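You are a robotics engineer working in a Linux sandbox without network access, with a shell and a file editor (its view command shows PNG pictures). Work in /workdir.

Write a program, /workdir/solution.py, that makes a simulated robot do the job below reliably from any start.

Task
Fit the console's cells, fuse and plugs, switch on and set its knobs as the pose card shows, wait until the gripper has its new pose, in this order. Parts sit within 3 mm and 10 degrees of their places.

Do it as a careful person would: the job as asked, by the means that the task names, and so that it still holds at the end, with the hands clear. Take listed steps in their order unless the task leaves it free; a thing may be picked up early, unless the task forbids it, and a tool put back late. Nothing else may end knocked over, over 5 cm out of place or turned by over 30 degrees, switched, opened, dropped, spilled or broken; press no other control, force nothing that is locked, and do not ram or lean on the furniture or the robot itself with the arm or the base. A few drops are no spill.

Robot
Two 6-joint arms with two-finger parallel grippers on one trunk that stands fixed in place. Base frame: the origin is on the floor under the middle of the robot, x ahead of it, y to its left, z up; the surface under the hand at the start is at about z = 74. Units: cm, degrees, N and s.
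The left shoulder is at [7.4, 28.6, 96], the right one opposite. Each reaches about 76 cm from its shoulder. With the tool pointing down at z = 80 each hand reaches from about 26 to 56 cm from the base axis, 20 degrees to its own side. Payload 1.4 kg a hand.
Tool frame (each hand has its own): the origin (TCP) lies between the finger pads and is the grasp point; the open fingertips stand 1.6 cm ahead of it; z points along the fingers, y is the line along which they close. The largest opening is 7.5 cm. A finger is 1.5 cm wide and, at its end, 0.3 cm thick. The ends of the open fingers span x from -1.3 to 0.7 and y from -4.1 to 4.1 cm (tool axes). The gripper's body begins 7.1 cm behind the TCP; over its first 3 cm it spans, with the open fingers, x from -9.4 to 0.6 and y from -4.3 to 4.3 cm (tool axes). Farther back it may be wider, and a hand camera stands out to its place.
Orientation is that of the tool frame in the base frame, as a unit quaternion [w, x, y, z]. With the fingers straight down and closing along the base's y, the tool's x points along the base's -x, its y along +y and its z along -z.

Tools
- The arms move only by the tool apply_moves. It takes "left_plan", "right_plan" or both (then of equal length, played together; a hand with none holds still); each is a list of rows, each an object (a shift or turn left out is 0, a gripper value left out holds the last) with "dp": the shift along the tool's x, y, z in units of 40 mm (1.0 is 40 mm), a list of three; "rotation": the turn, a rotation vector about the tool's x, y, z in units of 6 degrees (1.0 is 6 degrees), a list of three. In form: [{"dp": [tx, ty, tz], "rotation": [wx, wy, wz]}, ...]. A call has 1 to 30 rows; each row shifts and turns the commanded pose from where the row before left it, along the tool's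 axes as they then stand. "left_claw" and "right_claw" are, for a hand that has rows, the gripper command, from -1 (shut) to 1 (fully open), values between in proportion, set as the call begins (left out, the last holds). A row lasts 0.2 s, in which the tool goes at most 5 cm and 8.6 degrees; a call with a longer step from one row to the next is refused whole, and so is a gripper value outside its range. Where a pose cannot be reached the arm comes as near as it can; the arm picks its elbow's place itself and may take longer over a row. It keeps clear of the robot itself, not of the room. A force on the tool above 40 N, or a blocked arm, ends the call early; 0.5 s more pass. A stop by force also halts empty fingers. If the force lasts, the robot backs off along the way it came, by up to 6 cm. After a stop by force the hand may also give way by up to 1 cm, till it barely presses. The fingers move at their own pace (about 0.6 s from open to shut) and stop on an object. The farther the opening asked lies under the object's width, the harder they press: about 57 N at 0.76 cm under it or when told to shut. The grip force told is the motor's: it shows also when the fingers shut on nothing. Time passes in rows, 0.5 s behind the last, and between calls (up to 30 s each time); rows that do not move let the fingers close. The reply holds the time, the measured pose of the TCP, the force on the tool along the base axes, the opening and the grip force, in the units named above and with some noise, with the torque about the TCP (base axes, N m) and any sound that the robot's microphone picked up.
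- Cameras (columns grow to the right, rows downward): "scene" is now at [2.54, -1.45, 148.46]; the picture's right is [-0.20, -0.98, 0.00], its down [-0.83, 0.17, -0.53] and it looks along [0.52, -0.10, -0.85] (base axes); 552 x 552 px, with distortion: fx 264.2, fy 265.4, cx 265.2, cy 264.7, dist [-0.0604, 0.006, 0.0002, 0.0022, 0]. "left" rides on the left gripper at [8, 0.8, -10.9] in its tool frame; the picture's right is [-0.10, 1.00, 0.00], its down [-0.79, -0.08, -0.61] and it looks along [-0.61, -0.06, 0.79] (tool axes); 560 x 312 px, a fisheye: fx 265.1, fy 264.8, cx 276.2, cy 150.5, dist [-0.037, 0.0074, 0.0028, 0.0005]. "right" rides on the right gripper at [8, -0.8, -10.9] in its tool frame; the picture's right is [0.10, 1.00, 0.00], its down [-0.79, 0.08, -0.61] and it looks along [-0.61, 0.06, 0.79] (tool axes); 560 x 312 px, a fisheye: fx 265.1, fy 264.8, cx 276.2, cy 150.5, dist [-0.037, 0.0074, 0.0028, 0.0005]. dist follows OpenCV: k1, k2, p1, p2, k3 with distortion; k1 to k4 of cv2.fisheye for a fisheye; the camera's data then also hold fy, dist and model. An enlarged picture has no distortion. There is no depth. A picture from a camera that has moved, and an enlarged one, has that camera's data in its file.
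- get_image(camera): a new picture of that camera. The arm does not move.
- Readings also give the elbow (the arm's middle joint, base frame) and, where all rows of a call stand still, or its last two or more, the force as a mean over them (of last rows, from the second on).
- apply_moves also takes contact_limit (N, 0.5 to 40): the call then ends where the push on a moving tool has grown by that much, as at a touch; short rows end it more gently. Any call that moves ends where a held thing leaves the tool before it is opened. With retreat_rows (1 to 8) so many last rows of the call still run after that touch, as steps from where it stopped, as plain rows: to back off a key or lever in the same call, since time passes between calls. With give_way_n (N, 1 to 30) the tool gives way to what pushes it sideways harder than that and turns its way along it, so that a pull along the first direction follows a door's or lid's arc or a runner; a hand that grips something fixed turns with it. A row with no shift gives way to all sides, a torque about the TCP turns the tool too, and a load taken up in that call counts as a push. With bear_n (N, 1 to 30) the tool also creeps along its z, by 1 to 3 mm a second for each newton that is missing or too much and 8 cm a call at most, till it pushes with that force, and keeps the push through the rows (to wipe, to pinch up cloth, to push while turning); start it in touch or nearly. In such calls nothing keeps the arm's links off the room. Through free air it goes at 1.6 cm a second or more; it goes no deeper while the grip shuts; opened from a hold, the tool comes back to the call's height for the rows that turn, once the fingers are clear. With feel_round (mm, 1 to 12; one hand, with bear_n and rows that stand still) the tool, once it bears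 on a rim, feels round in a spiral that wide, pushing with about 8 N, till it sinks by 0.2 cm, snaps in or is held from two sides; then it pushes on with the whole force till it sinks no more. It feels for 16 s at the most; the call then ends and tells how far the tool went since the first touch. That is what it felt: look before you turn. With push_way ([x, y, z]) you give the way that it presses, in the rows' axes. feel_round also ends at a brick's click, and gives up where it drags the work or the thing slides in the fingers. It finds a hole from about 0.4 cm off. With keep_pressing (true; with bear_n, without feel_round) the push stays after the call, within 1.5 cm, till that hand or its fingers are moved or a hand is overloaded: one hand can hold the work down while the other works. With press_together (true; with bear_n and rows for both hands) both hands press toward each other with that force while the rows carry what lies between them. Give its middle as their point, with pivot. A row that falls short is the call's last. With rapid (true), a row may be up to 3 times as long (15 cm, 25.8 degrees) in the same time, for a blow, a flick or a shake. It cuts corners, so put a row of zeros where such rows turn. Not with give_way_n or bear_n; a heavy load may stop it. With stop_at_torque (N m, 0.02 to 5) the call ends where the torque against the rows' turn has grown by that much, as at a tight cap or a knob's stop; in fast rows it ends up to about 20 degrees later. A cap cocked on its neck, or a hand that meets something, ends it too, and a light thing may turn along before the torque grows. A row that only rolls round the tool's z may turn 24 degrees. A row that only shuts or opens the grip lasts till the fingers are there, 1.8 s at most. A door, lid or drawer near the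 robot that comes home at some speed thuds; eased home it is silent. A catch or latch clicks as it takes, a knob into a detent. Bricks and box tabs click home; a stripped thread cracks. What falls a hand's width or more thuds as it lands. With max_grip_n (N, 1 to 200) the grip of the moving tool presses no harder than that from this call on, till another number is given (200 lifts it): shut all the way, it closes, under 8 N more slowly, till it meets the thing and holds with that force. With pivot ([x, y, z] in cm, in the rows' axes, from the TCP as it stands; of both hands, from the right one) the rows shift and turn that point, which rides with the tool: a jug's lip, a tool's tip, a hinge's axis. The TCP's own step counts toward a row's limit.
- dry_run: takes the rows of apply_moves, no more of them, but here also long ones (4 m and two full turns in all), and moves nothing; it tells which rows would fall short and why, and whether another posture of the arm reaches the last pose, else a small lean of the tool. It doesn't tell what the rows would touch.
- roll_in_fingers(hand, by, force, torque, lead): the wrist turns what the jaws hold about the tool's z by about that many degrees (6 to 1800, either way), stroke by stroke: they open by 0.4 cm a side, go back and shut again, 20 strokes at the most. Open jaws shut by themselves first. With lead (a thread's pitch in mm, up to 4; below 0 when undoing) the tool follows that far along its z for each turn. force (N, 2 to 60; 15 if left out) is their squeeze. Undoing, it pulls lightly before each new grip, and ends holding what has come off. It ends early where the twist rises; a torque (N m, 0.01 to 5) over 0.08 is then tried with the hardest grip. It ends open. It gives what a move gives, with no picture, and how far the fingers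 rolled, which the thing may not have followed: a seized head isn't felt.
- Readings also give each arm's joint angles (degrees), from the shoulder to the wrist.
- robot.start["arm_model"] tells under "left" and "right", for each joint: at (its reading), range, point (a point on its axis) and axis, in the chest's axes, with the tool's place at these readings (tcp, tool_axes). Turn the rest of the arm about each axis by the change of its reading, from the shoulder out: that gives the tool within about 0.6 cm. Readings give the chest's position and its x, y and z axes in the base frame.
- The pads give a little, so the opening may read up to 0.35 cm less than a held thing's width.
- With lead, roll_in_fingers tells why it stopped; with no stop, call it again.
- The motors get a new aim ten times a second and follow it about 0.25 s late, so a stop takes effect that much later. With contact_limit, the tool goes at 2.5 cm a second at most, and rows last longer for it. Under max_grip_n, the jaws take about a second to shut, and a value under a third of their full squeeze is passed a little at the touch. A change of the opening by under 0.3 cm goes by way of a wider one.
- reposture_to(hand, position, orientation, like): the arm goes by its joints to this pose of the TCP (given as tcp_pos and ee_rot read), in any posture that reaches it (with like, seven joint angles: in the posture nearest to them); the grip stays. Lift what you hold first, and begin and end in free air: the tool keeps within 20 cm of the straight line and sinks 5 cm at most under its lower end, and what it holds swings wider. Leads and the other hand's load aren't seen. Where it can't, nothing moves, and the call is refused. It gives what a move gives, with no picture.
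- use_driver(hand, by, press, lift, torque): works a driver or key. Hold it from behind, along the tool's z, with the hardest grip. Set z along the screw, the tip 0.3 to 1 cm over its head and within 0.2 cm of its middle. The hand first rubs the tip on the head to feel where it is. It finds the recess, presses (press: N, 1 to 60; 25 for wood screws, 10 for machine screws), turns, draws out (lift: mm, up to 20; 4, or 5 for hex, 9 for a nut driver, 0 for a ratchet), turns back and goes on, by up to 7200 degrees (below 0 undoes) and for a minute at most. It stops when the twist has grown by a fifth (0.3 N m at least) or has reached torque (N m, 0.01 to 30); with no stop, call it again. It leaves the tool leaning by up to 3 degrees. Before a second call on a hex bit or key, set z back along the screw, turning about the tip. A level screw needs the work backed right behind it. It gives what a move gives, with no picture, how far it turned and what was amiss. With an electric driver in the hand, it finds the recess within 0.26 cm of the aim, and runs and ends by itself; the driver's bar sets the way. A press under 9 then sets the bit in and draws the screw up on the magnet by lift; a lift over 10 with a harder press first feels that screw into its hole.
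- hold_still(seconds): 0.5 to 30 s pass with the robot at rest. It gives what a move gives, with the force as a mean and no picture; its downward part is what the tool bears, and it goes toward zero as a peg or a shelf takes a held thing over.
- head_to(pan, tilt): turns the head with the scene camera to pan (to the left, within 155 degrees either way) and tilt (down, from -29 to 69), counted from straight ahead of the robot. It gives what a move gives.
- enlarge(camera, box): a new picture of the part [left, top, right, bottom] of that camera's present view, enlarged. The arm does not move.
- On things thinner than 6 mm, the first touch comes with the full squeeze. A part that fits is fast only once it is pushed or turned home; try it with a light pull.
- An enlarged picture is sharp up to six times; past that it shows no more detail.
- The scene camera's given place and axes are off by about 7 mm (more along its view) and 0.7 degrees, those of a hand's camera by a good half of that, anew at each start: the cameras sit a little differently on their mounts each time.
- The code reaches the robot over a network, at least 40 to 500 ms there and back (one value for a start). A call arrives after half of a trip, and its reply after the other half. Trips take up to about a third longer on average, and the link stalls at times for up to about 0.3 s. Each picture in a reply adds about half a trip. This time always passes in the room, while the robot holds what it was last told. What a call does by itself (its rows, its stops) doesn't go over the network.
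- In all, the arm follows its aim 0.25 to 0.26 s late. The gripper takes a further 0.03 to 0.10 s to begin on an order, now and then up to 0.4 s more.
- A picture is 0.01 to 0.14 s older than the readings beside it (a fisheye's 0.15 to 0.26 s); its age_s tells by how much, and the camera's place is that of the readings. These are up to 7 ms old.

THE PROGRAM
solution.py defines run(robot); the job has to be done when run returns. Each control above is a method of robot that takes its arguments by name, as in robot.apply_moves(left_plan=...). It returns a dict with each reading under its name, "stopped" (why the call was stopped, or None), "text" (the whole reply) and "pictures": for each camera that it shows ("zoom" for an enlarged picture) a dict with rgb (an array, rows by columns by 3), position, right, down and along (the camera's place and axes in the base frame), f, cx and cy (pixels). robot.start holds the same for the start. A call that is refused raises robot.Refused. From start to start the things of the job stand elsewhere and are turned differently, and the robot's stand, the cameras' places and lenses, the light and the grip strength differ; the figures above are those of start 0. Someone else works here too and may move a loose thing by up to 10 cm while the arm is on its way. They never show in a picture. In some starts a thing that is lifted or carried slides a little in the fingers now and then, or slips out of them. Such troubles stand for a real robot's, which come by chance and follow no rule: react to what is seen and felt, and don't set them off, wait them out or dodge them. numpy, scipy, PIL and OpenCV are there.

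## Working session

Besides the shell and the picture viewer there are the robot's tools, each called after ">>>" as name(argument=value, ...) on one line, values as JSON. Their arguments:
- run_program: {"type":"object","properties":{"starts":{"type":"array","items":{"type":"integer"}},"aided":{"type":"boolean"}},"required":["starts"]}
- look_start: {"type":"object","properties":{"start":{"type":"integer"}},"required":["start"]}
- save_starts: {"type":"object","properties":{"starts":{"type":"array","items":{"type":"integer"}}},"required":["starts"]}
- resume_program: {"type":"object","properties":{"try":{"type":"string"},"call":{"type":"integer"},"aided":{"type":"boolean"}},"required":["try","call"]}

Start 0 reads:
time: 0.0
left_tcp_pos: [27.27, 3.25, 97.96]
left_ee_rot: [0.006, 0.003, 1.0, -0.002]
left_force: [-0.5, 0.2, 0.1]
left_torque: [0.03, -0.04, -0.01]
left_grip_width: 7.49
left_grasp_force: 0.1
left_joint angles: [46.4, 21.4, 0.0, 79.0, 78.9, 90.4, 46.1]
left_elbow: [13.99, 21.61, 120.63]
right_tcp_pos: [31.17, -23.72, 97.81]
right_ee_rot: [-0.009, 0.0, 1.0, 0.002]
right_force: [-0.6, 0.1, 0.2]
right_torque: [0.01, -0.05, -0.02]
right_grip_width: 7.49
right_grasp_force: 0.1
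right_joint angles: [11.8, 7.3, 0.0, 97.4, 76.2, 89.6, 11.8]
right_elbow: [11.3, -28.89, 122.2]
chest position: [0.01, 0.01, 96.01]
chest axes: [[1.0, 0.0, 0.0], [0.0, 1.0, 0.0], [0.0, 0.0, 1.0]]
head pan, tilt: [-11.4, 58.3]
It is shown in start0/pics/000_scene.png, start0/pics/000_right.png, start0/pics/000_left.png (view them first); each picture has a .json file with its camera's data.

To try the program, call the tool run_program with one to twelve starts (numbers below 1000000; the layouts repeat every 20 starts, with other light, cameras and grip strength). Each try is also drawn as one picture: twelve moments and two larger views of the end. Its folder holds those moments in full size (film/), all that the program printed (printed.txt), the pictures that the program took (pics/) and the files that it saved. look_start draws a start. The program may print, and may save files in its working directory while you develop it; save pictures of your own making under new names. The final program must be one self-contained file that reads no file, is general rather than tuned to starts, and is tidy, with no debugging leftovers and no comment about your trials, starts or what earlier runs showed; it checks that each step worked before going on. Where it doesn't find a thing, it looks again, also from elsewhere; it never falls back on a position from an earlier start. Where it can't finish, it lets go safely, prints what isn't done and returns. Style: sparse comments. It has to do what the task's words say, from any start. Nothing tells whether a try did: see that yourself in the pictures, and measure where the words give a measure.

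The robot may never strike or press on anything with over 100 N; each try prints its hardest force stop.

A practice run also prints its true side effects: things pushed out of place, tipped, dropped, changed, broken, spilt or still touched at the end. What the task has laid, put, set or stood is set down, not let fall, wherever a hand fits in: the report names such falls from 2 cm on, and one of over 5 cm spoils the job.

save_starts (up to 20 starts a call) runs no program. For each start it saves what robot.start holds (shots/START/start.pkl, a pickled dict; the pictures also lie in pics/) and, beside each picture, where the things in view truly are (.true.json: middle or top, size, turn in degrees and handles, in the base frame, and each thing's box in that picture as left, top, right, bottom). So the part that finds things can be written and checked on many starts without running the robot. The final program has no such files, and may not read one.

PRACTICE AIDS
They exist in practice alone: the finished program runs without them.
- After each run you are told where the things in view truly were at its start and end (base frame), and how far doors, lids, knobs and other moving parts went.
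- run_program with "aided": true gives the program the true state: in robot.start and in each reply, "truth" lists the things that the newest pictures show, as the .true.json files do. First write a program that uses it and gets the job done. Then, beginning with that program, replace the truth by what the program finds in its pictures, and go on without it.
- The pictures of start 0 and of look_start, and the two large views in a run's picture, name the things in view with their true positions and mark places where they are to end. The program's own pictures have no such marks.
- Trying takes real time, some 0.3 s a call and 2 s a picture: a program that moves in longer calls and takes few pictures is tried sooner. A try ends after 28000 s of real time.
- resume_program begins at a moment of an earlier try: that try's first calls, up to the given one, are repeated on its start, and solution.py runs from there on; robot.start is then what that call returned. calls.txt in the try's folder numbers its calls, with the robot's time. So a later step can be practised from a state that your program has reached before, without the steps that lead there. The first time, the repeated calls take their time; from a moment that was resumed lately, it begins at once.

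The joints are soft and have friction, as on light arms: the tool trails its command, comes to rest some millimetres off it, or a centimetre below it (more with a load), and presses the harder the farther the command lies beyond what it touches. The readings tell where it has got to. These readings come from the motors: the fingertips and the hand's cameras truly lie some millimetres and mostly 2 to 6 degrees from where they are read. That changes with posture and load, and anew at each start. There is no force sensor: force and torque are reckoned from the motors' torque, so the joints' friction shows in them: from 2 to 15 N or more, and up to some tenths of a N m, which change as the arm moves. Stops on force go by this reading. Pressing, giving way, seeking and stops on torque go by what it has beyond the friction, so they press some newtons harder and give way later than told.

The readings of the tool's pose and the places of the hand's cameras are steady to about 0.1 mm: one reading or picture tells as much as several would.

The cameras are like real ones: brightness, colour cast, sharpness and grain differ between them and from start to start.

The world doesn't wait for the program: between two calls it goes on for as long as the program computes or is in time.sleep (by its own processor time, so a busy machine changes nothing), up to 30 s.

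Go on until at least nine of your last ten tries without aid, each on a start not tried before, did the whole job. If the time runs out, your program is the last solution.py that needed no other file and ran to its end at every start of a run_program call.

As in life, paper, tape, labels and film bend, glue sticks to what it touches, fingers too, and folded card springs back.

```bash
cd /workdir; ls -laR . | head -50; cat start0/pics/*.json; nproc; free -g; python3 -V; pip list 2>/dev/null
```

```text
.:
total 16
drwxr-xr-x  4 agent agent 4096 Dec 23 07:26 .
drwxr-xr-x 22 root  root  4096 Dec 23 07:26 ..
drwxr-xr-x  2 agent agent 4096 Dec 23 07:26 pics
drwxr-xr-x  3 agent agent 4096 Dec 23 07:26 start0

./pics:
total 8
drwxr-xr-x 2 agent agent 4096 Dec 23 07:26 .
drwxr-xr-x 4 agent agent 4096 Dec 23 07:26 ..

./start0:
total 12
drwxr-xr-x 3 agent agent 4096 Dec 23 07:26 .
drwxr-xr-x 4 agent agent 4096 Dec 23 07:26 ..
drwxr-xr-x 2 agent agent 4096 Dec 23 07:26 pics

./start0/pics:
total 916
drwxr-xr-x 2 agent agent   4096 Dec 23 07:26 .
drwxr-xr-x 3 agent agent   4096 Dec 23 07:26 ..
-rw-r--r-- 1 agent agent    269 Jan  1  1970 000_left.json
-rw-r--r-- 1 agent agent 267691 Jan  1  1970 000_left.png
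-rw-r--r-- 1 agent agent    269 Jan  1  1970 000_right.json
-rw-r--r-- 1 agent agent 262711 Jan  1  1970 000_right.png
-rw-r--r-- 1 agent agent    273 Jan  1  1970 000_scene.json
-rw-r--r-- 1 agent agent 377438 Jan  1  1970 000_scene.png
{"position": [19.07, 4.07, 108.76], "right": [0.1029, 0.9947, -0.0008], "down": [0.778, -0.0799, 0.6232], "along": [0.6198, -0.0648, -0.7821], "f": 265.1, "cx": 276.2, "cy": 150.5, "fy": 264.8, "dist": [-0.037, 0.0074, 0.0028, 0.0005], "model": "fisheye", "age_s": 0.2}{"position": [23.4, -24.56, 108.87], "right": [-0.0965, 0.9953, 0.007], "down": [0.7966, 0.073, 0.6001], "along": [0.5968, 0.0635, -0.7998], "f": 265.1, "cx": 276.2, "cy": 150.5, "fy": 264.8, "dist": [-0.037, 0.0074, 0.0028, 0.0005], "model": "fisheye", "age_s": 0.227}{"position": [2.54, -1.45, 148.46], "right": [-0.1983, -0.9801, 0.0], "down": [-0.8339, 0.1687, -0.5255], "along": [0.5151, -0.1042, -0.8508], "f": 264.2, "cx": 265.2, "cy": 264.7, "fy": 265.4, "dist": [-0.0604, 0.006, 0.0002, 0.0022, 0], "model": "radial", "age_s": 0.037}2
               total        used        free      shared  buff/cache   available
Mem:               3           0           3           0           0           3
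Swap:              0           0           0
Python 3.13.15
```

View /workdir/start0/pics/000_scene.png

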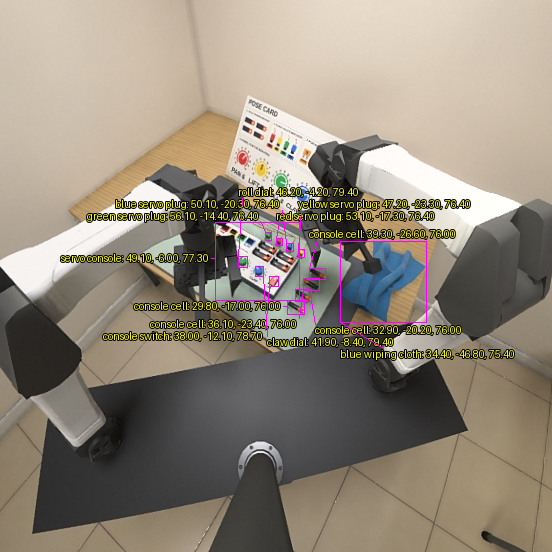

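View /workdir/start0/pics/000_right.png

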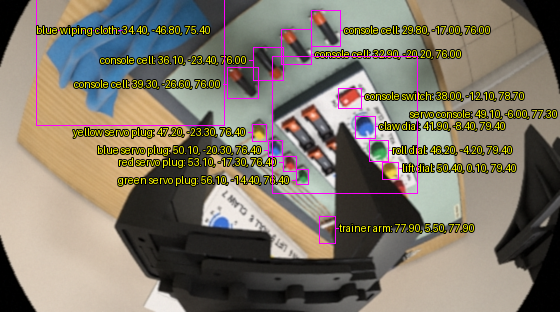

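View /workdir/start0/pics/000_left.png

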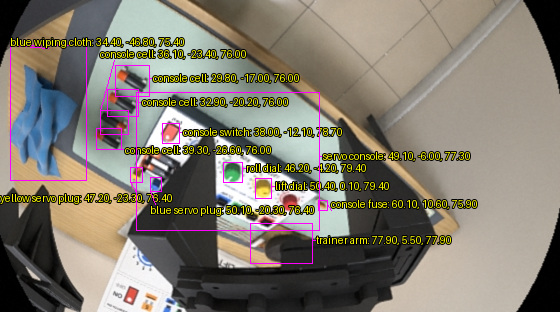

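>>> save_starts(starts=[0,1,2,3,4,5,6,7,8,9,10,11,12,13,14,15,16,17,18,19])

```text
shots/0: start.pkl, pics/000_scene.true.json, pics/000_right.true.json, pics/000_left.true.json
shots/1: start.pkl, pics/000_scene.true.json, pics/000_right.true.json, pics/000_left.true.json
shots/2: start.pkl, pics/000_scene.true.json, pics/000_right.true.json, pics/000_left.true.json
shots/3: start.pkl, pics/000_scene.true.json, pics/000_right.true.json, pics/000_left.true.json
shots/4: start.pkl, pics/000_scene.true.json, pics/000_right.true.json, pics/000_left.true.json
shots/5: start.pkl, pics/000_scene.true.json, pics/000_right.true.json, pics/000_left.true.json
shots/6: start.pkl, pics/000_scene.true.json, pics/000_right.true.json, pics/000_left.true.json
shots/7: start.pkl, pics/000_scene.true.json, pics/000_right.true.json, pics/000_left.true.json
shots/8: start.pkl, pics/000_scene.true.json, pics/000_right.true.json, pics/000_left.true.json
shots/9: start.pkl, pics/000_scene.true.json, pics/000_right.true.json, pics/000_left.true.json
shots/10: start.pkl, pics/000_scene.true.json, pics/000_right.true.json, pics/000_left.true.json
shots/11: start.pkl, pics/000_scene.true.json, pics/000_right.true.json, pics/000_left.true.json
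shots/12: start.pkl, pics/000_scene.true.json, pics/000_right.true.json, pics/000_left.true.json
shots/13: start.pkl, pics/000_scene.true.json, pics/000_right.true.json, pics/000_left.true.json
shots/14: start.pkl, pics/000_scene.true.json, pics/000_right.true.json, pics/000_left.true.json
shots/15: start.pkl, pics/000_scene.true.json, pics/000_right.true.json, pics/000_left.true.json
shots/16: start.pkl, pics/000_scene.true.json, pics/000_right.true.json, pics/000_left.true.json
shots/17: start.pkl, pics/000_scene.true.json, pics/000_right.true.json, pics/000_left.true.json
shots/18: start.pkl, pics/000_scene.true.json, pics/000_right.true.json, pics/000_left.true.json
shots/19: start.pkl, pics/000_scene.true.json, pics/000_right.true.json, pics/000_left.true.json
```

>>> look_start(start=1)

```text
time: 0.0
left_tcp_pos: [27.39, 1.94, 97.95]
left_ee_rot: [0.007, 0.003, 1.0, 0.0]
left_force: [-0.1, 0.4, 0.1]
left_torque: [-0.01, -0.03, 0.03]
left_grip_width: 7.5
left_grasp_force: 0.1
left_joint angles: [47.7, 24.0, 0.0, 75.3, 80.1, 90.5, 47.4]
left_elbow: [14.6, 20.6, 120.1]
right_tcp_pos: [27.51, -27.99, 97.77]
right_ee_rot: [-0.005, -0.001, 1.0, 0.003]
right_force: [-0.1, -0.6, 0.2]
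right_torque: [-0.01, 0.02, 0.04]
right_grip_width: 7.5
right_grasp_force: 0.0
right_joint angles: [4.2, -2.1, 0.0, 107.3, 75.4, 89.6, 4.2]
right_elbow: [6.99, -29.89, 122.41]
chest position: [-0.01, 0.0, 96.0]
chest axes: [[1.0, 0.0, 0.0], [0.0, 1.0, 0.0], [0.0, 0.0, 1.0]]
head pan, tilt: [-5.7, 55.8]
pictures: runs/002_start1/pics/000_scene.png, runs/002_start1/pics/000_right.png, runs/002_start1/pics/000_left.png
```

```bash
cd /workdir; ls -R shots/0 runs; cat shots/0/pics/000_scene.true.json; echo; cat shots/0/pics/000_left.true.json; echo; python3 -c "
import pickle
d=pickle.load(open('shots/0/start.pkl','rb'))
for k,v in d.items():
    if k=='pictures':
        for c,p in v.items(): print(c,{a:(b if a!='rgb' else b.shape) for a,b in p.items()})
    else: print(k,v)
"; python3 -c "import cv2,scipy,numpy,PIL;print(cv2.__version__,scipy.__version__,numpy.__version__,PIL.__version__)"; python3 -c "import matplotlib" ; python3 -c "import mujoco"; which gcc g++
```

```text
runs:
002_start1

runs/002_start1:
pics

runs/002_start1/pics:
000_left.json
000_left.png
000_right.json
000_right.png
000_scene.json
000_scene.png

shots/0:
pics
start.pkl

shots/0/pics:
000_left.json
000_left.png
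000_left.true.json
000_right.json
000_right.png
000_right.true.json
000_scene.json
000_scene.png
000_scene.true.json
{"time_s": 0.0, "things": [{"name": "console cell", "centre": [39.3, -26.6, 76.0], "size": [5.0, 1.4, 1.4], "yaw": -135.0, "tilt": 7, "foot_top_z": [75.2, 76.8], "box": [309, 268, 325, 279]}, {"name": "console cell", "centre": [36.1, -23.4, 76.0], "size": [5.0, 1.4, 1.4], "yaw": 45.0, "tilt": 7, "foot_top_z": [75.2, 76.8], "box": [303, 278, 319, 290]}, {"name": "console cell", "centre": [32.9, -20.2, 76.0], "size": [5.0, 1.4, 1.4], "yaw": -135.0, "tilt": 8, "foot_top_z": [75.2, 76.8], "box": [295, 289, 311, 301]}, {"name": "console cell", "centre": [29.8, -17.0, 76.0], "size": [5.0, 1.4, 1.4], "yaw": -135.0, "tilt": 7, "foot_top_z": [75.2, 76.8], "box": [287, 300, 304, 314]}, {"name": "console fuse", "centre": [60.1, 10.6, 75.9], "size": [1.9, 0.5, 1.9], "yaw": -135.0, "tilt": 0, "foot_top_z": [74.9, 76.8]}, {"name": "red servo plug", "centre": [53.1, -17.3, 76.4], "size": [1.6, 1.2, 2.8], "yaw": -135.0, "tilt": 0, "foot_top_z": [75.0, 77.8], "box": [276, 238, 282, 245]}, {"name": "yellow servo plug", "centre": [47.2, -23.3, 76.4], "size": [1.6, 1.2, 2.8], "yaw": -135.0, "tilt": 0, "foot_top_z": [75.0, 77.8], "box": [298, 249, 304, 257]}, {"name": "green servo plug", "centre": [56.1, -14.4, 76.4], "size": [1.6, 1.2, 2.8], "yaw": -135.0, "tilt": 0, "foot_top_z": [75.0, 77.8], "box": [265, 232, 271, 240]}, {"name": "blue servo plug", "centre": [50.1, -20.3, 76.4], "size": [1.6, 1.2, 2.8], "yaw": -135.0, "tilt": 0, "foot_top_z": [75.0, 77.8], "box": [286, 243, 293, 251]}, {"name": "trainer arm", "centre": [77.9, 5.5, 77.9], "size": [22.6, 10.4, 6.0], "yaw": 45.0, "tilt": 0, "foot_top_z": [74.9, 80.9]}, {"name": "console switch", "centre": [38.0, -12.1, 78.7],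 "moves": "turns", "axis": [0.71, 0.71, 0.0], "pivot": [38.0, -12.1, 78.6], "now": -12.0, "shut_open": [-12.0, 12.0], "box": [269, 276, 278, 286]}, {"name": "claw dial", "centre": [41.9, -8.4, 79.4], "handles": [[41.9, -8.4, 79.6]], "moves": "turns", "axis": [0.0, 0.0, -1.0], "pivot": [41.9, -8.4, 78.4], "now": 54.0, "shut_open": [0.0, 270.0], "box": [255, 266, 263, 276]}, {"name": "roll dial", "centre": [46.2, -4.2, 79.4], "handles": [[46.2, -4.2, 79.6]], "moves": "turns", "axis": [0.0, 0.0, -1.0], "pivot": [46.2, -4.2, 78.4], "now": 135.0, "shut_open": [0.0, 270.0], "box": [238, 256, 247, 267]}, {"name": "lift dial", "centre": [50.4, 0.1, 79.4], "handles": [[50.4, 0.1, 79.6]], "moves": "turns", "axis": [0.0, 0.0, -1.0], "pivot": [50.4, 0.1, 78.4], "now": 0.0, "shut_open": [0.0, 270.0]}, {"name": "servo console", "centre": [49.1, -6.0, 77.3], "size": [29.6, 15.0, 4.8], "yaw": -135.0, "tilt": 0, "foot_top_z": [74.9, 79.7], "box": [215, 222, 299, 300]}, {"name": "blue wiping cloth", "centre": [34.4, -46.8, 75.4], "corners": [[35.5, -63.6, 74.1], [49.1, -50.3, 74.1], [32.1, -31.7, 74.1], [20.5, -42.4, 74.1]], "top_z": 78.8, "own_corners": [[35.5, -63.6, 74.1], [49.1, -50.3, 74.1], [32.1, -31.7, 74.1], [20.5, -42.4, 74.1]], "lies_open": 0.45, "box": [340, 241, 426, 322]}]}
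{"time_s": 0.0, "things": [{"name": "console cell", "centre": [39.3, -26.6, 76.0], "size": [5.0, 1.4, 1.4], "yaw": -135.0, "tilt": 7, "foot_top_z": [75.2, 76.8], "box": [96, 128, 121, 149]}, {"name": "console cell", "centre": [36.1, -23.4, 76.0], "size": [5.0, 1.4, 1.4], "yaw": 45.0, "tilt": 7, "foot_top_z": [75.2, 76.8], "box": [100, 110, 128, 134]}, {"name": "console cell", "centre": [32.9, -20.2, 76.0], "size": [5.0, 1.4, 1.4], "yaw": -135.0, "tilt": 8, "foot_top_z": [75.2, 76.8], "box": [107, 89, 138, 116]}, {"name": "console cell", "centre": [29.8, -17.0, 76.0], "size": [5.0, 1.4, 1.4], "yaw": -135.0, "tilt": 7, "foot_top_z": [75.2, 76.8], "box": [115, 65, 149, 96]}, {"name": "console fuse", "centre": [60.1, 10.6, 75.9], "size": [1.9, 0.5, 1.9], "yaw": -135.0, "tilt": 0, "foot_top_z": [74.9, 76.8], "box": [318, 200, 327, 210]}, {"name": "red servo plug", "centre": [53.1, -17.3, 76.4], "size": [1.6, 1.2, 2.8], "yaw": -135.0, "tilt": 0, "foot_top_z": [75.0, 77.8]}, {"name": "yellow servo plug", "centre": [47.2, -23.3, 76.4], "size": [1.6, 1.2, 2.8], "yaw": -135.0, "tilt": 0, "foot_top_z": [75.0, 77.8], "box": [130, 167, 142, 182]}, {"name": "green servo plug", "centre": [56.1, -14.4, 76.4], "size": [1.6, 1.2, 2.8], "yaw": -135.0, "tilt": 0, "foot_top_z": [75.0, 77.8]}, {"name": "blue servo plug", "centre": [50.1, -20.3, 76.4], "size": [1.6, 1.2, 2.8], "yaw": -135.0, "tilt": 0, "foot_top_z": [75.0, 77.8], "box": [150, 177, 161, 191]}, {"name": "trainer arm", "centre": [77.9, 5.5, 77.9], "size": [22.6, 10.4, 6.0], "yaw": 45.0, "tilt": 0, "foot_top_z": [74.9, 80.9], "box": [250, 223, 312, 263]}, {"name": "console switch", "centre": [38.0, -12.1, 78.7], "moves": "turns", "axis": [0.71, 0.71, 0.0], "pivot": [38.0, -12.1, 78.6], "now": -12.0, "shut_open": [-12.0, 12.0], "box":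 [162, 123, 179, 143]}, {"name": "claw dial", "centre": [41.9, -8.4, 79.4], "handles": [[41.9, -8.4, 79.6]], "moves": "turns", "axis": [0.0, 0.0, -1.0], "pivot": [41.9, -8.4, 78.4], "now": 54.0, "shut_open": [0.0, 270.0]}, {"name": "roll dial", "centre": [46.2, -4.2, 79.4], "handles": [[46.2, -4.2, 79.6]], "moves": "turns", "axis": [0.0, 0.0, -1.0], "pivot": [46.2, -4.2, 78.4], "now": 135.0, "shut_open": [0.0, 270.0], "box": [223, 162, 242, 182]}, {"name": "lift dial", "centre": [50.4, 0.1, 79.4], "handles": [[50.4, 0.1, 79.6]], "moves": "turns", "axis": [0.0, 0.0, -1.0], "pivot": [50.4, 0.1, 78.4], "now": 0.0, "shut_open": [0.0, 270.0], "box": [255, 178, 271, 198]}, {"name": "servo console", "centre": [49.1, -6.0, 77.3], "size": [29.6, 15.0, 4.8], "yaw": -135.0, "tilt": 0, "foot_top_z": [74.9, 79.7], "box": [136, 92, 319, 230]}, {"name": "blue wiping cloth", "centre": [34.4, -46.8, 75.4], "corners": [[35.5, -63.6, 74.1], [49.1, -50.3, 74.1], [32.1, -31.7, 74.1], [20.5, -42.4, 74.1]], "top_z": 78.8, "own_corners": [[35.5, -63.6, 74.1], [49.1, -50.3, 74.1], [32.1, -31.7, 74.1], [20.5, -42.4, 74.1]], "lies_open": 0.45, "box": [10, 45, 86, 180]}]}
stopped None
text time: 0.0
left_tcp_pos: [27.27, 3.25, 97.96]
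left_ee_rot: [0.006, 0.003, 1.0, -0.002]
left_force: [-0.5, 0.2, 0.1]
left_torque: [0.03, -0.04, -0.01]
left_grip_width: 7.49
left_grasp_force: 0.1
left_joint angles: [46.4, 21.4, 0.0, 79.0, 78.9, 90.4, 46.1]
left_elbow: [13.99, 21.61, 120.63]
right_tcp_pos: [31.17, -23.72, 97.81]
right_ee_rot: [-0.009, 0.0, 1.0, 0.002]
right_force: [-0.6, 0.1, 0.2]
right_torque: [0.01, -0.05, -0.02]
right_grip_width: 7.49
right_grasp_force: 0.1
right_joint angles: [11.8, 7.3, 0.0, 97.4, 76.2, 89.6, 11.8]
right_elbow: [11.3, -28.89, 122.2]
chest position: [0.01, 0.01, 96.01]
chest axes: [[1.0, 0.0, 0.0], [0.0, 1.0, 0.0], [0.0, 0.0, 1.0]]
head pan, tilt: [-11.4, 58.3]
time 0.0
left_tcp_pos [27.27, 3.25, 97.96]
left_ee_rot [0.006, 0.003, 1.0, -0.002]
left_force [-0.5, 0.2, 0.1]
left_torque [0.03, -0.04, -0.01]
left_grip_width 7.49
left_grasp_force 0.1
left_joint angles [46.4, 21.4, 0.0, 79.0, 78.9, 90.4, 46.1]
left_elbow [13.99, 21.61, 120.63]
right_tcp_pos [31.17, -23.72, 97.81]
right_ee_rot [-0.009, 0.0, 1.0, 0.002]
right_force [-0.6, 0.1, 0.2]
right_torque [0.01, -0.05, -0.02]
right_grip_width 7.49
right_grasp_force 0.1
right_joint angles [11.8, 7.3, 0.0, 97.4, 76.2, 89.6, 11.8]
right_elbow [11.3, -28.89, 122.2]
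chest position [0.01, 0.01, 96.01]
chest axes [[1.0, 0.0, 0.0], [0.0, 1.0, 0.0], [0.0, 0.0, 1.0]]
head pan, tilt [-11.4, 58.3]
scene {'position': array([  2.54,  -1.45, 148.46]), 'right': array([-0.1983, -0.9801,  0.    ]), 'down': array([-0.8339,  0.1687, -0.5255]), 'along': array([ 0.5151, -0.1042, -0.8508]), 'f': 264.2, 'cx': 265.2, 'cy': 264.7, 'fy': 265.4, 'dist': array([-0.0604,  0.006 ,  0.0002,  0.0022,  0.    ]), 'model': 'radial', 'age_s': 0.037, 'rgb': (552, 552, 3)}
right {'position': array([ 23.4 , -24.56, 108.87]), 'right': array([-0.0965,  0.9953,  0.007 ]), 'down': array([0.7966, 0.073 , 0.6001]), 'along': array([ 0.5968,  0.0635, -0.7998]), 'f': 265.1, 'cx': 276.2, 'cy': 150.5, 'fy': 264.8, 'dist': array([-0.037 ,  0.0074,  0.0028,  0.0005]), 'model': 'fisheye', 'age_s': 0.227, 'rgb': (312, 560, 3)}
left {'position': array([ 19.07,   4.07, 108.76]), 'right': array([ 1.029e-01,  9.947e-01, -8.000e-04]), 'down': array([ 0.778 , -0.0799,  0.6232]), 'along': array([ 0.6198, -0.0648, -0.7821]), 'f': 265.1, 'cx': 276.2, 'cy': 150.5, 'fy': 264.8, 'dist': array([-0.037 ,  0.0074,  0.0028,  0.0005]), 'model': 'fisheye', 'age_s': 0.2, 'rgb': (312, 560, 3)}
arm_model {'left': {'at': [46.35, 21.43, 0.0, 79.02, 78.9, 90.36, 46.09], 'range': [[-148.0, 173.0], [-88.0, 118.0], [0.0, 0.0], [2.0, 175.0], [-88.0, 88.0], [2.0, 178.0], [-118.0, 118.0]], 'point': [[6.0, 30.0, -4.09], [7.38, 28.55, 0.0], [7.38, 28.55, 0.0], [14.04, 21.57, 24.57], [31.42, 3.35, 26.03], [34.2, 0.43, 18.68], [31.52, 3.28, 15.1]], 'axis': [[0.0, 0.0, -1.0], [0.7236, 0.6902, 0.0], [0.0, 0.0, 0.0], [0.7236, 0.6902, 0.0], [0.7236, 0.6902, 0.0], [0.6902, -0.7236, 0.0114], [-0.0124, 0.0039, 0.9999]], 'slides': [False, False, False, False, False, False, False], 'tcp': [27.28, 3.24, 1.95], 'tool_axes': [[-0.9999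, 0.0045, -0.0124], [0.0045, 1.0, -0.0039], [0.0124, -0.0039, -0.9999]]}, 'right': {'at': [11.79, 7.35, 0.0, 97.37, 76.19, 89.59, 11.79], 'range': [[-148.0, 173.0], [-88.0, 118.0], [0.0, 0.0], [2.0, 175.0], [-88.0, 88.0], [2.0, 178.0], [-118.0, 118.0]], 'point': [[6.0, -30.0, -4.09], [7.96, -29.59, 0.0], [7.96, -29.59, 0.0], [11.26, -28.9, 26.18], [35.95, -23.75, 25.76], [39.7, -22.97, 18.3], [35.78, -23.76, 14.83]], 'axis': [[0.0, 0.0, 1.0], [-0.2043, 0.9789, 0.0], [0.0, 0.0, 0.0], [-0.2043, 0.9789, 0.0], [-0.2043, 0.9789, 0.0], [-0.9788, -0.2043, 0.0158], [-0.0169, 0.0038, -0.9999]], 'slides': [False, False, False, False, False, False, False], 'tcp': [31.16, -23.71, 1.81], 'tool_axes': [[-0.9999, 0.0, 0.0169], [0.0001, 1.0, 0.0038], [-0.0169, 0.0038, -0.9999]]}}
4.12.0 1.16.1 2.3.5 12.3.0Traceback (most recent call last):
  File "<string>", line 1, in <module>
    import matplotlib
ModuleNotFoundError: No module named 'matplotlib'
which: no gcc in (/usr/local/sbin:/usr/local/bin:/usr/sbin:/usr/bin:/sbin:/bin)
which: no g++ in (/usr/local/sbin:/usr/local/bin:/usr/sbin:/usr/bin:/sbin:/bin)
```

View /workdir/runs/002_start1/pics/000_scene.png

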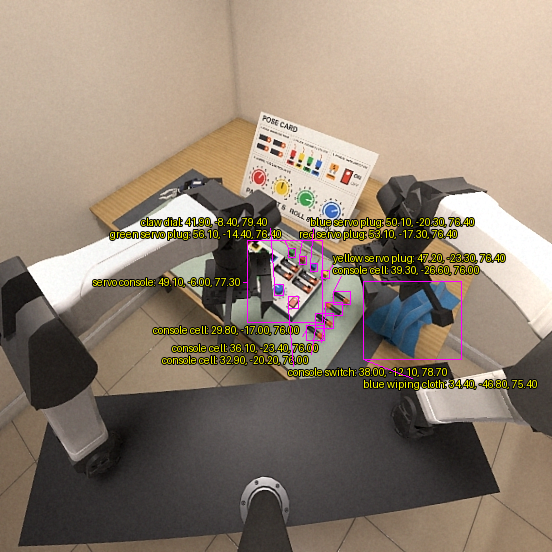

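```bash
cd /workdir; python3 -c "
import json,pickle
for s in range(20):
    th={}
    for c in ['scene','left','right']:
        for t in json.load(open(f'shots/{s}/pics/000_{c}.true.json'))['things']:
            th[(t['name'],tuple(t['centre']))]=t
    d=pickle.load(open(f'shots/{s}/start.pkl','rb'))
    print('==',s,d['left_tcp_pos'],d['right_tcp_pos'],d['head pan, tilt'],d['chest position'])
    print('  ','; '.join(f\"{k[0].replace('console ','').replace(' servo plug','')} {k[1]} {t.get('yaw',t.get('now',''))}\" for k,t in th.items()))
"
python3 -c "
from PIL import Image
W=Image.new('RGB',(552*4,552*3))
for s in range(12):
    W.paste(Image.open(f'shots/{s}/pics/000_scene.png'),(552*(s%4),552*(s//4)))
W.save('pics/all_scene.png')
"
```

```text
== 0 [27.27, 3.25, 97.96] [31.17, -23.72, 97.81] [-11.4, 58.3] [0.01, 0.01, 96.01]
   cell (39.3, -26.6, 76.0) -135.0; cell (36.1, -23.4, 76.0) 45.0; cell (32.9, -20.2, 76.0) -135.0; cell (29.8, -17.0, 76.0) -135.0; fuse (60.1, 10.6, 75.9) -135.0; red (53.1, -17.3, 76.4) -135.0; yellow (47.2, -23.3, 76.4) -135.0; green (56.1, -14.4, 76.4) -135.0; blue (50.1, -20.3, 76.4) -135.0; trainer arm (77.9, 5.5, 77.9) 45.0; switch (38.0, -12.1, 78.7) -12.0; claw dial (41.9, -8.4, 79.4) 54.0; roll dial (46.2, -4.2, 79.4) 135.0; lift dial (50.4, 0.1, 79.4) 0.0; servo console (49.1, -6.0, 77.3) -135.0; blue wiping cloth (34.4, -46.8, 75.4) 
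== 1 [27.39, 1.94, 97.95] [27.51, -27.99, 97.77] [-5.7, 55.8] [-0.01, 0.0, 96.0]
   cell (39.3, -26.6, 76.0) -135.0; cell (36.1, -23.4, 76.0) 45.0; cell (32.9, -20.2, 76.0) -135.0; cell (29.8, -17.0, 76.0) -135.0; red (53.1, -17.3, 76.4) -135.0; yellow (47.2, -23.3, 76.4) -135.0; green (56.1, -14.4, 76.4) -135.0; blue (50.1, -20.3, 76.4) -135.0; trainer arm (77.9, 5.5, 77.9) 45.0; claw dial (41.9, -8.4, 79.4) 54.0; switch (38.0, -12.1, 78.7) -12.0; roll dial (46.2, -4.2, 79.4) 135.0; lift dial (50.4, 0.1, 79.4) 0.0; blue wiping cloth (34.4, -46.8, 75.4) ; servo console (49.1, -6.0, 77.3) -135.0; pan dial (54.7, 4.3, 79.4) 54.0
== 2 [27.42, 1.33, 97.96] [29.6, -26.04, 97.82] [-14.5, 58.3] [-0.02, 0.0, 96.0]
   cell (39.3, -26.6, 76.0) -135.0; cell (36.1, -23.4, 76.0) 45.0; cell (32.9, -20.2, 76.0) -135.0; cell (29.8, -17.0, 76.0) -135.0; fuse (60.1, 10.6, 75.9) -135.0; red (53.1, -17.3, 76.4) -135.0; yellow (47.2, -23.3, 76.4) -135.0; green (56.1, -14.4, 76.4) -135.0; blue (50.1, -20.3, 76.4) -135.0; trainer arm (77.9, 5.5, 77.9) 45.0; switch (38.0, -12.1, 78.7) -12.0; claw dial (41.9, -8.4, 79.4) 54.0; roll dial (46.2, -4.2, 79.4) 135.0; lift dial (50.4, 0.1, 79.4) 0.0; blue wiping cloth (34.4, -46.8, 75.4) ; servo console (49.1, -6.0, 77.3) -135.0
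== 3 [27.13, 4.06, 97.99] [27.86, -27.88, 97.85] [-9.2, 58.5] [-0.0, -0.02, 96.01]
   cell (39.3, -26.6, 76.0) -135.0; cell (36.1, -23.4, 76.0) 45.0; cell (32.9, -20.2, 76.0) -135.0; cell (29.8, -17.0, 76.0) -135.0; fuse (60.1, 10.6, 75.9) -135.0; red (53.1, -17.3, 76.4) -135.0; yellow (47.2, -23.3, 76.4) -135.0; green (56.1, -14.4, 76.4) -135.0; blue (50.1, -20.3, 76.4) -135.0; trainer arm (77.9, 5.5, 77.9) 45.0; switch (38.0, -12.1, 78.7) -12.0; claw dial (41.9, -8.4, 79.4) 54.0; roll dial (46.2, -4.2, 79.4) 135.0; lift dial (50.4, 0.1, 79.4) 0.0; blue wiping cloth (34.4, -46.8, 75.4) ; servo console (49.1, -6.0, 77.3) -135.0
== 4 [27.12, 4.27, 97.98] [29.63, -26.33, 97.88] [-6.5, 58.9] [-0.0, 0.01, 96.01]
   cell (39.3, -26.6, 76.0) -135.0; cell (36.1, -23.4, 76.0) 45.0; cell (32.9, -20.2, 76.0) -135.0; cell (29.8, -17.0, 76.0) -135.0; fuse (60.1, 10.6, 75.9) -135.0; red (53.1, -17.3, 76.4) -135.0; yellow (47.2, -23.3, 76.4) -135.0; green (56.1, -14.4, 76.4) -135.0; blue (50.1, -20.3, 76.4) -135.0; trainer arm (77.9, 5.5, 77.9) 45.0; switch (38.0, -12.1, 78.7) -12.0; claw dial (41.9, -8.4, 79.4) 54.0; roll dial (46.2, -4.2, 79.4) 135.0; lift dial (50.4, 0.1, 79.4) 0.0; blue wiping cloth (34.4, -46.8, 75.4) ; servo console (49.1, -6.0, 77.3) -135.0
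== 5 [27.45, 0.77, 98.05] [30.92, -24.51, 101.87] [-13.3, 58.7] [-0.01, 0.0, 96.01]
   cell (39.3, -26.6, 76.0) -135.0; cell (36.1, -23.4, 76.0) 45.0; cell (32.9, -20.2, 76.0) -135.0; cell (29.8, -17.0, 76.0) -135.0; fuse (60.1, 10.6, 75.9) -135.0; red (53.1, -17.3, 76.4) -135.0; yellow (47.2, -23.3, 76.4) -135.0; green (56.1, -14.4, 76.4) -135.0; blue (50.1, -20.3, 76.4) -135.0; trainer arm (77.9, 5.5, 77.9) 45.0; claw dial (41.9, -8.4, 79.4) 54.0; switch (38.0, -12.1, 78.7) -12.0; roll dial (46.2, -4.2, 79.4) 135.0; lift dial (50.4, 0.1, 79.4) 0.0; servo console (49.1, -6.0, 77.3) -135.0; pan dial (54.7, 4.3, 79.4) 54.0
== 6 [26.86, 5.49, 97.94] [31.77, -23.24, 100.68] [-6.2, 58.5] [0.0, 0.0, 96.0]
   cell (39.3, -26.6, 76.0) -135.0; cell (36.1, -23.4, 76.0) 45.0; cell (32.9, -20.2, 76.0) -135.0; cell (29.8, -17.0, 76.0) -135.0; fuse (60.1, 10.6, 75.9) -135.0; red (53.1, -17.3, 76.4) -135.0; yellow (47.2, -23.3, 76.4) -135.0; green (56.1, -14.4, 76.4) -135.0; blue (50.1, -20.3, 76.4) -135.0; trainer arm (77.9, 5.5, 77.9) 45.0; switch (38.0, -12.1, 78.7) -12.0; claw dial (41.9, -8.4, 79.4) 54.0; roll dial (46.2, -4.2, 79.4) 135.0; lift dial (50.4, 0.1, 79.4) 0.0; servo console (49.1, -6.0, 77.3) -135.0; pan dial (54.7, 4.3, 79.4) 54.0
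== 7 [27.3, 2.41, 97.96] [30.43, -25.1, 97.82] [-14.3, 59.2] [0.0, 0.0, 95.99]
   cell (39.3, -26.6, 76.0) -135.0; cell (36.1, -23.4, 76.0) 45.0; cell (32.9, -20.2, 76.0) -135.0; cell (29.8, -17.0, 76.0) -135.0; fuse (60.1, 10.6, 75.9) -135.0; red (53.1, -17.3, 76.4) -135.0; yellow (47.2, -23.3, 76.4) -135.0; green (56.1, -14.4, 76.4) -135.0; blue (50.1, -20.3, 76.4) -135.0; trainer arm (77.9, 5.5, 77.9) 45.0; switch (38.0, -12.1, 78.7) -12.0; claw dial (41.9, -8.4, 79.4) 54.0; roll dial (46.2, -4.2, 79.4) 135.0; lift dial (50.4, 0.1, 79.4) 0.0; blue wiping cloth (34.4, -46.8, 75.4) ; servo console (49.1, -6.0, 77.3) -135.0
== 8 [27.33, 2.17, 97.95] [27.74, -27.57, 101.8] [-9.2, 58.7] [0.01, 0.01, 95.99]
   cell (39.3, -26.6, 76.0) -135.0; cell (36.1, -23.4, 76.0) 45.0; cell (32.9, -20.2, 76.0) -135.0; cell (29.8, -17.0, 76.0) -135.0; fuse (60.1, 10.6, 75.9) -135.0; red (53.1, -17.3, 76.4) -135.0; yellow (47.2, -23.3, 76.4) -135.0; green (56.1, -14.4, 76.4) -135.0; blue (50.1, -20.3, 76.4) -135.0; trainer arm (77.9, 5.5, 77.9) 45.0; claw dial (41.9, -8.4, 79.4) 54.0; switch (38.0, -12.1, 78.7) -12.0; roll dial (46.2, -4.2, 79.4) 135.0; lift dial (50.4, 0.1, 79.4) 0.0; servo console (49.1, -6.0, 77.3) -135.0; pan dial (54.7, 4.3, 79.4) 54.0
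== 9 [27.39, 1.71, 97.96] [28.0, -27.71, 97.79] [-10.7, 58.5] [-0.02, 0.01, 95.99]
   cell (39.3, -26.6, 76.0) -135.0; cell (36.1, -23.4, 76.0) 45.0; cell (32.9, -20.2, 76.0) -135.0; cell (29.8, -17.0, 76.0) -135.0; fuse (60.1, 10.6, 75.9) -135.0; red (53.1, -17.3, 76.4) -135.0; yellow (47.2, -23.3, 76.4) -135.0; green (56.1, -14.4, 76.4) -135.0; blue (50.1, -20.3, 76.4) -135.0; trainer arm (77.9, 5.5, 77.9) 45.0; claw dial (41.9, -8.4, 79.4) 54.0; switch (38.0, -12.1, 78.7) -12.0; roll dial (46.2, -4.2, 79.4) 135.0; lift dial (50.4, 0.1, 79.4) 0.0; blue wiping cloth (34.4, -46.8, 75.4) ; servo console (49.1, -6.0, 77.3) -135.0
== 10 [27.11, 4.43, 97.96] [31.01, -24.29, 97.81] [-6.8, 58.4] [0.0, -0.0, 96.01]
   cell (39.3, -26.6, 76.0) -135.0; cell (36.1, -23.4, 76.0) 45.0; cell (32.9, -20.2, 76.0) -135.0; cell (29.8, -17.0, 76.0) -135.0; fuse (60.1, 10.6, 75.9) -135.0; red (53.1, -17.3, 76.4) -135.0; yellow (47.2, -23.3, 76.4) -135.0; green (56.1, -14.4, 76.4) -135.0; blue (50.1, -20.3, 76.4) -135.0; trainer arm (77.9, 5.5, 77.9) 45.0; switch (38.0, -12.1, 78.7) -12.0; claw dial (41.9, -8.4, 79.4) 54.0; roll dial (46.2, -4.2, 79.4) 135.0; lift dial (50.4, 0.1, 79.4) 0.0; blue wiping cloth (34.4, -46.8, 75.4) ; servo console (49.1, -6.0, 77.3) -135.0
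== 11 [27.06, 1.0, 98.13] [31.9, -23.2, 97.86] [-11.0, 58.5] [0.0, -0.01, 96.01]
   cell (39.3, -26.6, 76.0) -135.0; cell (36.1, -23.4, 76.0) 45.0; cell (32.9, -20.2, 76.0) -135.0; cell (29.8, -17.0, 76.0) -135.0; fuse (60.1, 10.6, 75.9) -135.0; red (53.1, -17.3, 76.4) -135.0; yellow (47.2, -23.3, 76.4) -135.0; green (56.1, -14.4, 76.4) -135.0; blue (50.1, -20.3, 76.4) -135.0; trainer arm (77.9, 5.5, 77.9) 45.0; switch (38.0, -12.1, 78.7) -12.0; claw dial (41.9, -8.4, 79.4) 54.0; roll dial (46.2, -4.2, 79.4) 135.0; lift dial (50.4, 0.1, 79.4) 0.0; servo console (49.1, -6.0, 77.3) -135.0; blue wiping cloth (34.4, -46.8, 75.4) 
== 12 [26.87, 5.45, 97.96] [32.47, -22.4, 100.22] [-8.3, 58.3] [0.0, -0.01, 96.0]
   cell (39.3, -26.6, 76.0) -135.0; cell (36.1, -23.4, 76.0) 45.0; cell (32.9, -20.2, 76.0) -135.0; cell (29.8, -17.0, 76.0) -135.0; fuse (60.1, 10.6, 75.9) -135.0; red (53.1, -17.3, 76.4) -135.0; yellow (47.2, -23.3, 76.4) -135.0; green (56.1, -14.4, 76.4) -135.0; blue (50.1, -20.3, 76.4) -135.0; trainer arm (77.9, 5.5, 77.9) 45.0; switch (38.0, -12.1, 78.7) -12.0; claw dial (41.9, -8.4, 79.4) 54.0; roll dial (46.2, -4.2, 79.4) 135.0; lift dial (50.4, 0.1, 79.4) 0.0; servo console (49.1, -6.0, 77.3) -135.0; pan dial (54.7, 4.3, 79.4) 54.0
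== 13 [27.21, 3.06, 97.96] [29.08, -26.57, 101.36] [-12.0, 58.8] [0.0, -0.01, 96.0]
   cell (39.3, -26.6, 76.0) -135.0; cell (36.1, -23.4, 76.0) 45.0; cell (32.9, -20.2, 76.0) -135.0; cell (29.8, -17.0, 76.0) -135.0; fuse (60.1, 10.6, 75.9) -135.0; red (53.1, -17.3, 76.4) -135.0; yellow (47.2, -23.3, 76.4) -135.0; green (56.1, -14.4, 76.4) -135.0; blue (50.1, -20.3, 76.4) -135.0; trainer arm (77.9, 5.5, 77.9) 45.0; claw dial (41.9, -8.4, 79.4) 54.0; switch (38.0, -12.1, 78.7) -12.0; roll dial (46.2, -4.2, 79.4) 135.0; lift dial (50.4, 0.1, 79.4) 0.0; servo console (49.1, -6.0, 77.3) -135.0; pan dial (54.7, 4.3, 79.4) 54.0
== 14 [27.31, 1.05, 97.95] [27.66, -28.05, 102.94] [-11.7, 58.7] [-0.01, -0.02, 95.99]
   cell (39.3, -26.6, 76.0) -135.0; cell (36.1, -23.4, 76.0) 45.0; cell (32.9, -20.2, 76.0) -135.0; cell (29.8, -17.0, 76.0) -135.0; red (53.1, -17.3, 76.4) -135.0; yellow (47.2, -23.3, 76.4) -135.0; green (56.1, -14.4, 76.4) -135.0; blue (50.1, -20.3, 76.4) -135.0; trainer arm (77.9, 5.5, 77.9) 45.0; switch (38.0, -12.1, 78.7) -12.0; claw dial (41.9, -8.4, 79.4) 54.0; roll dial (46.2, -4.2, 79.4) 135.0; lift dial (50.4, 0.1, 79.4) 0.0; servo console (49.1, -6.0, 77.3) -135.0; pan dial (54.7, 4.3, 79.4) 54.0; blue wiping cloth (34.4, -46.8, 75.4) 
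== 15 [27.09, 4.27, 97.91] [30.95, -24.46, 97.84] [-14.9, 58.4] [-0.01, -0.03, 96.01]
   cell (39.3, -26.6, 76.0) -135.0; cell (36.1, -23.4, 76.0) 45.0; cell (32.9, -20.2, 76.0) -135.0; cell (29.8, -17.0, 76.0) -135.0; fuse (60.1, 10.6, 75.9) -135.0; red (53.1, -17.3, 76.4) -135.0; yellow (47.2, -23.3, 76.4) -135.0; green (56.1, -14.4, 76.4) -135.0; blue (50.1, -20.3, 76.4) -135.0; trainer arm (77.9, 5.5, 77.9) 45.0; switch (38.0, -12.1, 78.7) -12.0; claw dial (41.9, -8.4, 79.4) 54.0; roll dial (46.2, -4.2, 79.4) 135.0; lift dial (50.4, 0.1, 79.4) 0.0; blue wiping cloth (34.4, -46.8, 75.4) ; servo console (49.1, -6.0, 77.3) -135.0
== 16 [27.38, 1.64, 98.0] [31.38, -23.73, 97.83] [-5.9, 59.1] [-0.0, -0.0, 96.02]
   cell (39.3, -26.6, 76.0) -135.0; cell (36.1, -23.4, 76.0) 45.0; cell (32.9, -20.2, 76.0) -135.0; cell (29.8, -17.0, 76.0) -135.0; fuse (60.1, 10.6, 75.9) -135.0; red (53.1, -17.3, 76.4) -135.0; yellow (47.2, -23.3, 76.4) -135.0; green (56.1, -14.4, 76.4) -135.0; blue (50.1, -20.3, 76.4) -135.0; trainer arm (77.9, 5.5, 77.9) 45.0; switch (38.0, -12.1, 78.7) -12.0; claw dial (41.9, -8.4, 79.4) 54.0; roll dial (46.2, -4.2, 79.4) 135.0; lift dial (50.4, 0.1, 79.4) 0.0; servo console (49.1, -6.0, 77.3) -135.0; pan dial (54.7, 4.3, 79.4) 54.0
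== 17 [27.36, 1.87, 97.97] [31.89, -29.83, 97.8] [-9.3, 58.7] [0.01, 0.0, 95.99]
   cell (39.3, -26.6, 76.0) -135.0; cell (36.1, -23.4, 76.0) 45.0; cell (32.9, -20.2, 76.0) -135.0; cell (29.8, -17.0, 76.0) -135.0; fuse (60.1, 10.6, 75.9) -135.0; red (53.1, -17.3, 76.4) -135.0; yellow (47.2, -23.3, 76.4) -135.0; green (56.1, -14.4, 76.4) -135.0; blue (50.1, -20.3, 76.4) -135.0; trainer arm (77.9, 5.5, 77.9) 45.0; claw dial (41.9, -8.4, 79.4) 54.0; switch (38.0, -12.1, 78.7) -12.0; roll dial (46.2, -4.2, 79.4) 135.0; blue wiping cloth (34.4, -46.8, 75.4) ; lift dial (50.4, 0.1, 79.4) 0.0; servo console (49.1, -6.0, 77.3) -135.0
== 18 [27.31, 2.52, 97.96] [31.8, -28.58, 103.1] [-4.5, 59.3] [0.0, 0.0, 96.0]
   cell (39.3, -26.6, 76.0) -135.0; cell (36.1, -23.4, 76.0) 45.0; cell (32.9, -20.2, 76.0) -135.0; cell (29.8, -17.0, 76.0) -135.0; fuse (60.1, 10.6, 75.9) -135.0; red (53.1, -17.3, 76.4) -135.0; yellow (47.2, -23.3, 76.4) -135.0; green (56.1, -14.4, 76.4) -135.0; blue (50.1, -20.3, 76.4) -135.0; trainer arm (77.9, 5.5, 77.9) 45.0; claw dial (41.9, -8.4, 79.4) 54.0; switch (38.0, -12.1, 78.7) -12.0; roll dial (46.2, -4.2, 79.4) 135.0; lift dial (50.4, 0.1, 79.4) 0.0; servo console (49.1, -6.0, 77.3) -135.0; pan dial (54.7, 4.3, 79.4) 54.0
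== 19 [27.23, 2.88, 97.92] [32.57, -22.33, 97.83] [-6.1, 58.7] [0.01, 0.01, 96.0]
   cell (39.3, -26.6, 76.0) -135.0; cell (36.1, -23.4, 76.0) 45.0; cell (32.9, -20.2, 76.0) -135.0; cell (29.8, -17.0, 76.0) -135.0; fuse (60.1, 10.6, 75.9) -135.0; red (53.1, -17.3, 76.4) -135.0; yellow (47.2, -23.3, 76.4) -135.0; green (56.1, -14.4, 76.4) -135.0; blue (50.1, -20.3, 76.4) -135.0; trainer arm (77.9, 5.5, 77.9) 45.0; switch (38.0, -12.1, 78.7) -12.0; claw dial (41.9, -8.4, 79.4) 54.0; roll dial (46.2, -4.2, 79.4) 135.0; lift dial (50.4, 0.1, 79.4) 0.0; servo console (49.1, -6.0, 77.3) -135.0; pan dial (54.7, 4.3, 79.4) 54.0
```

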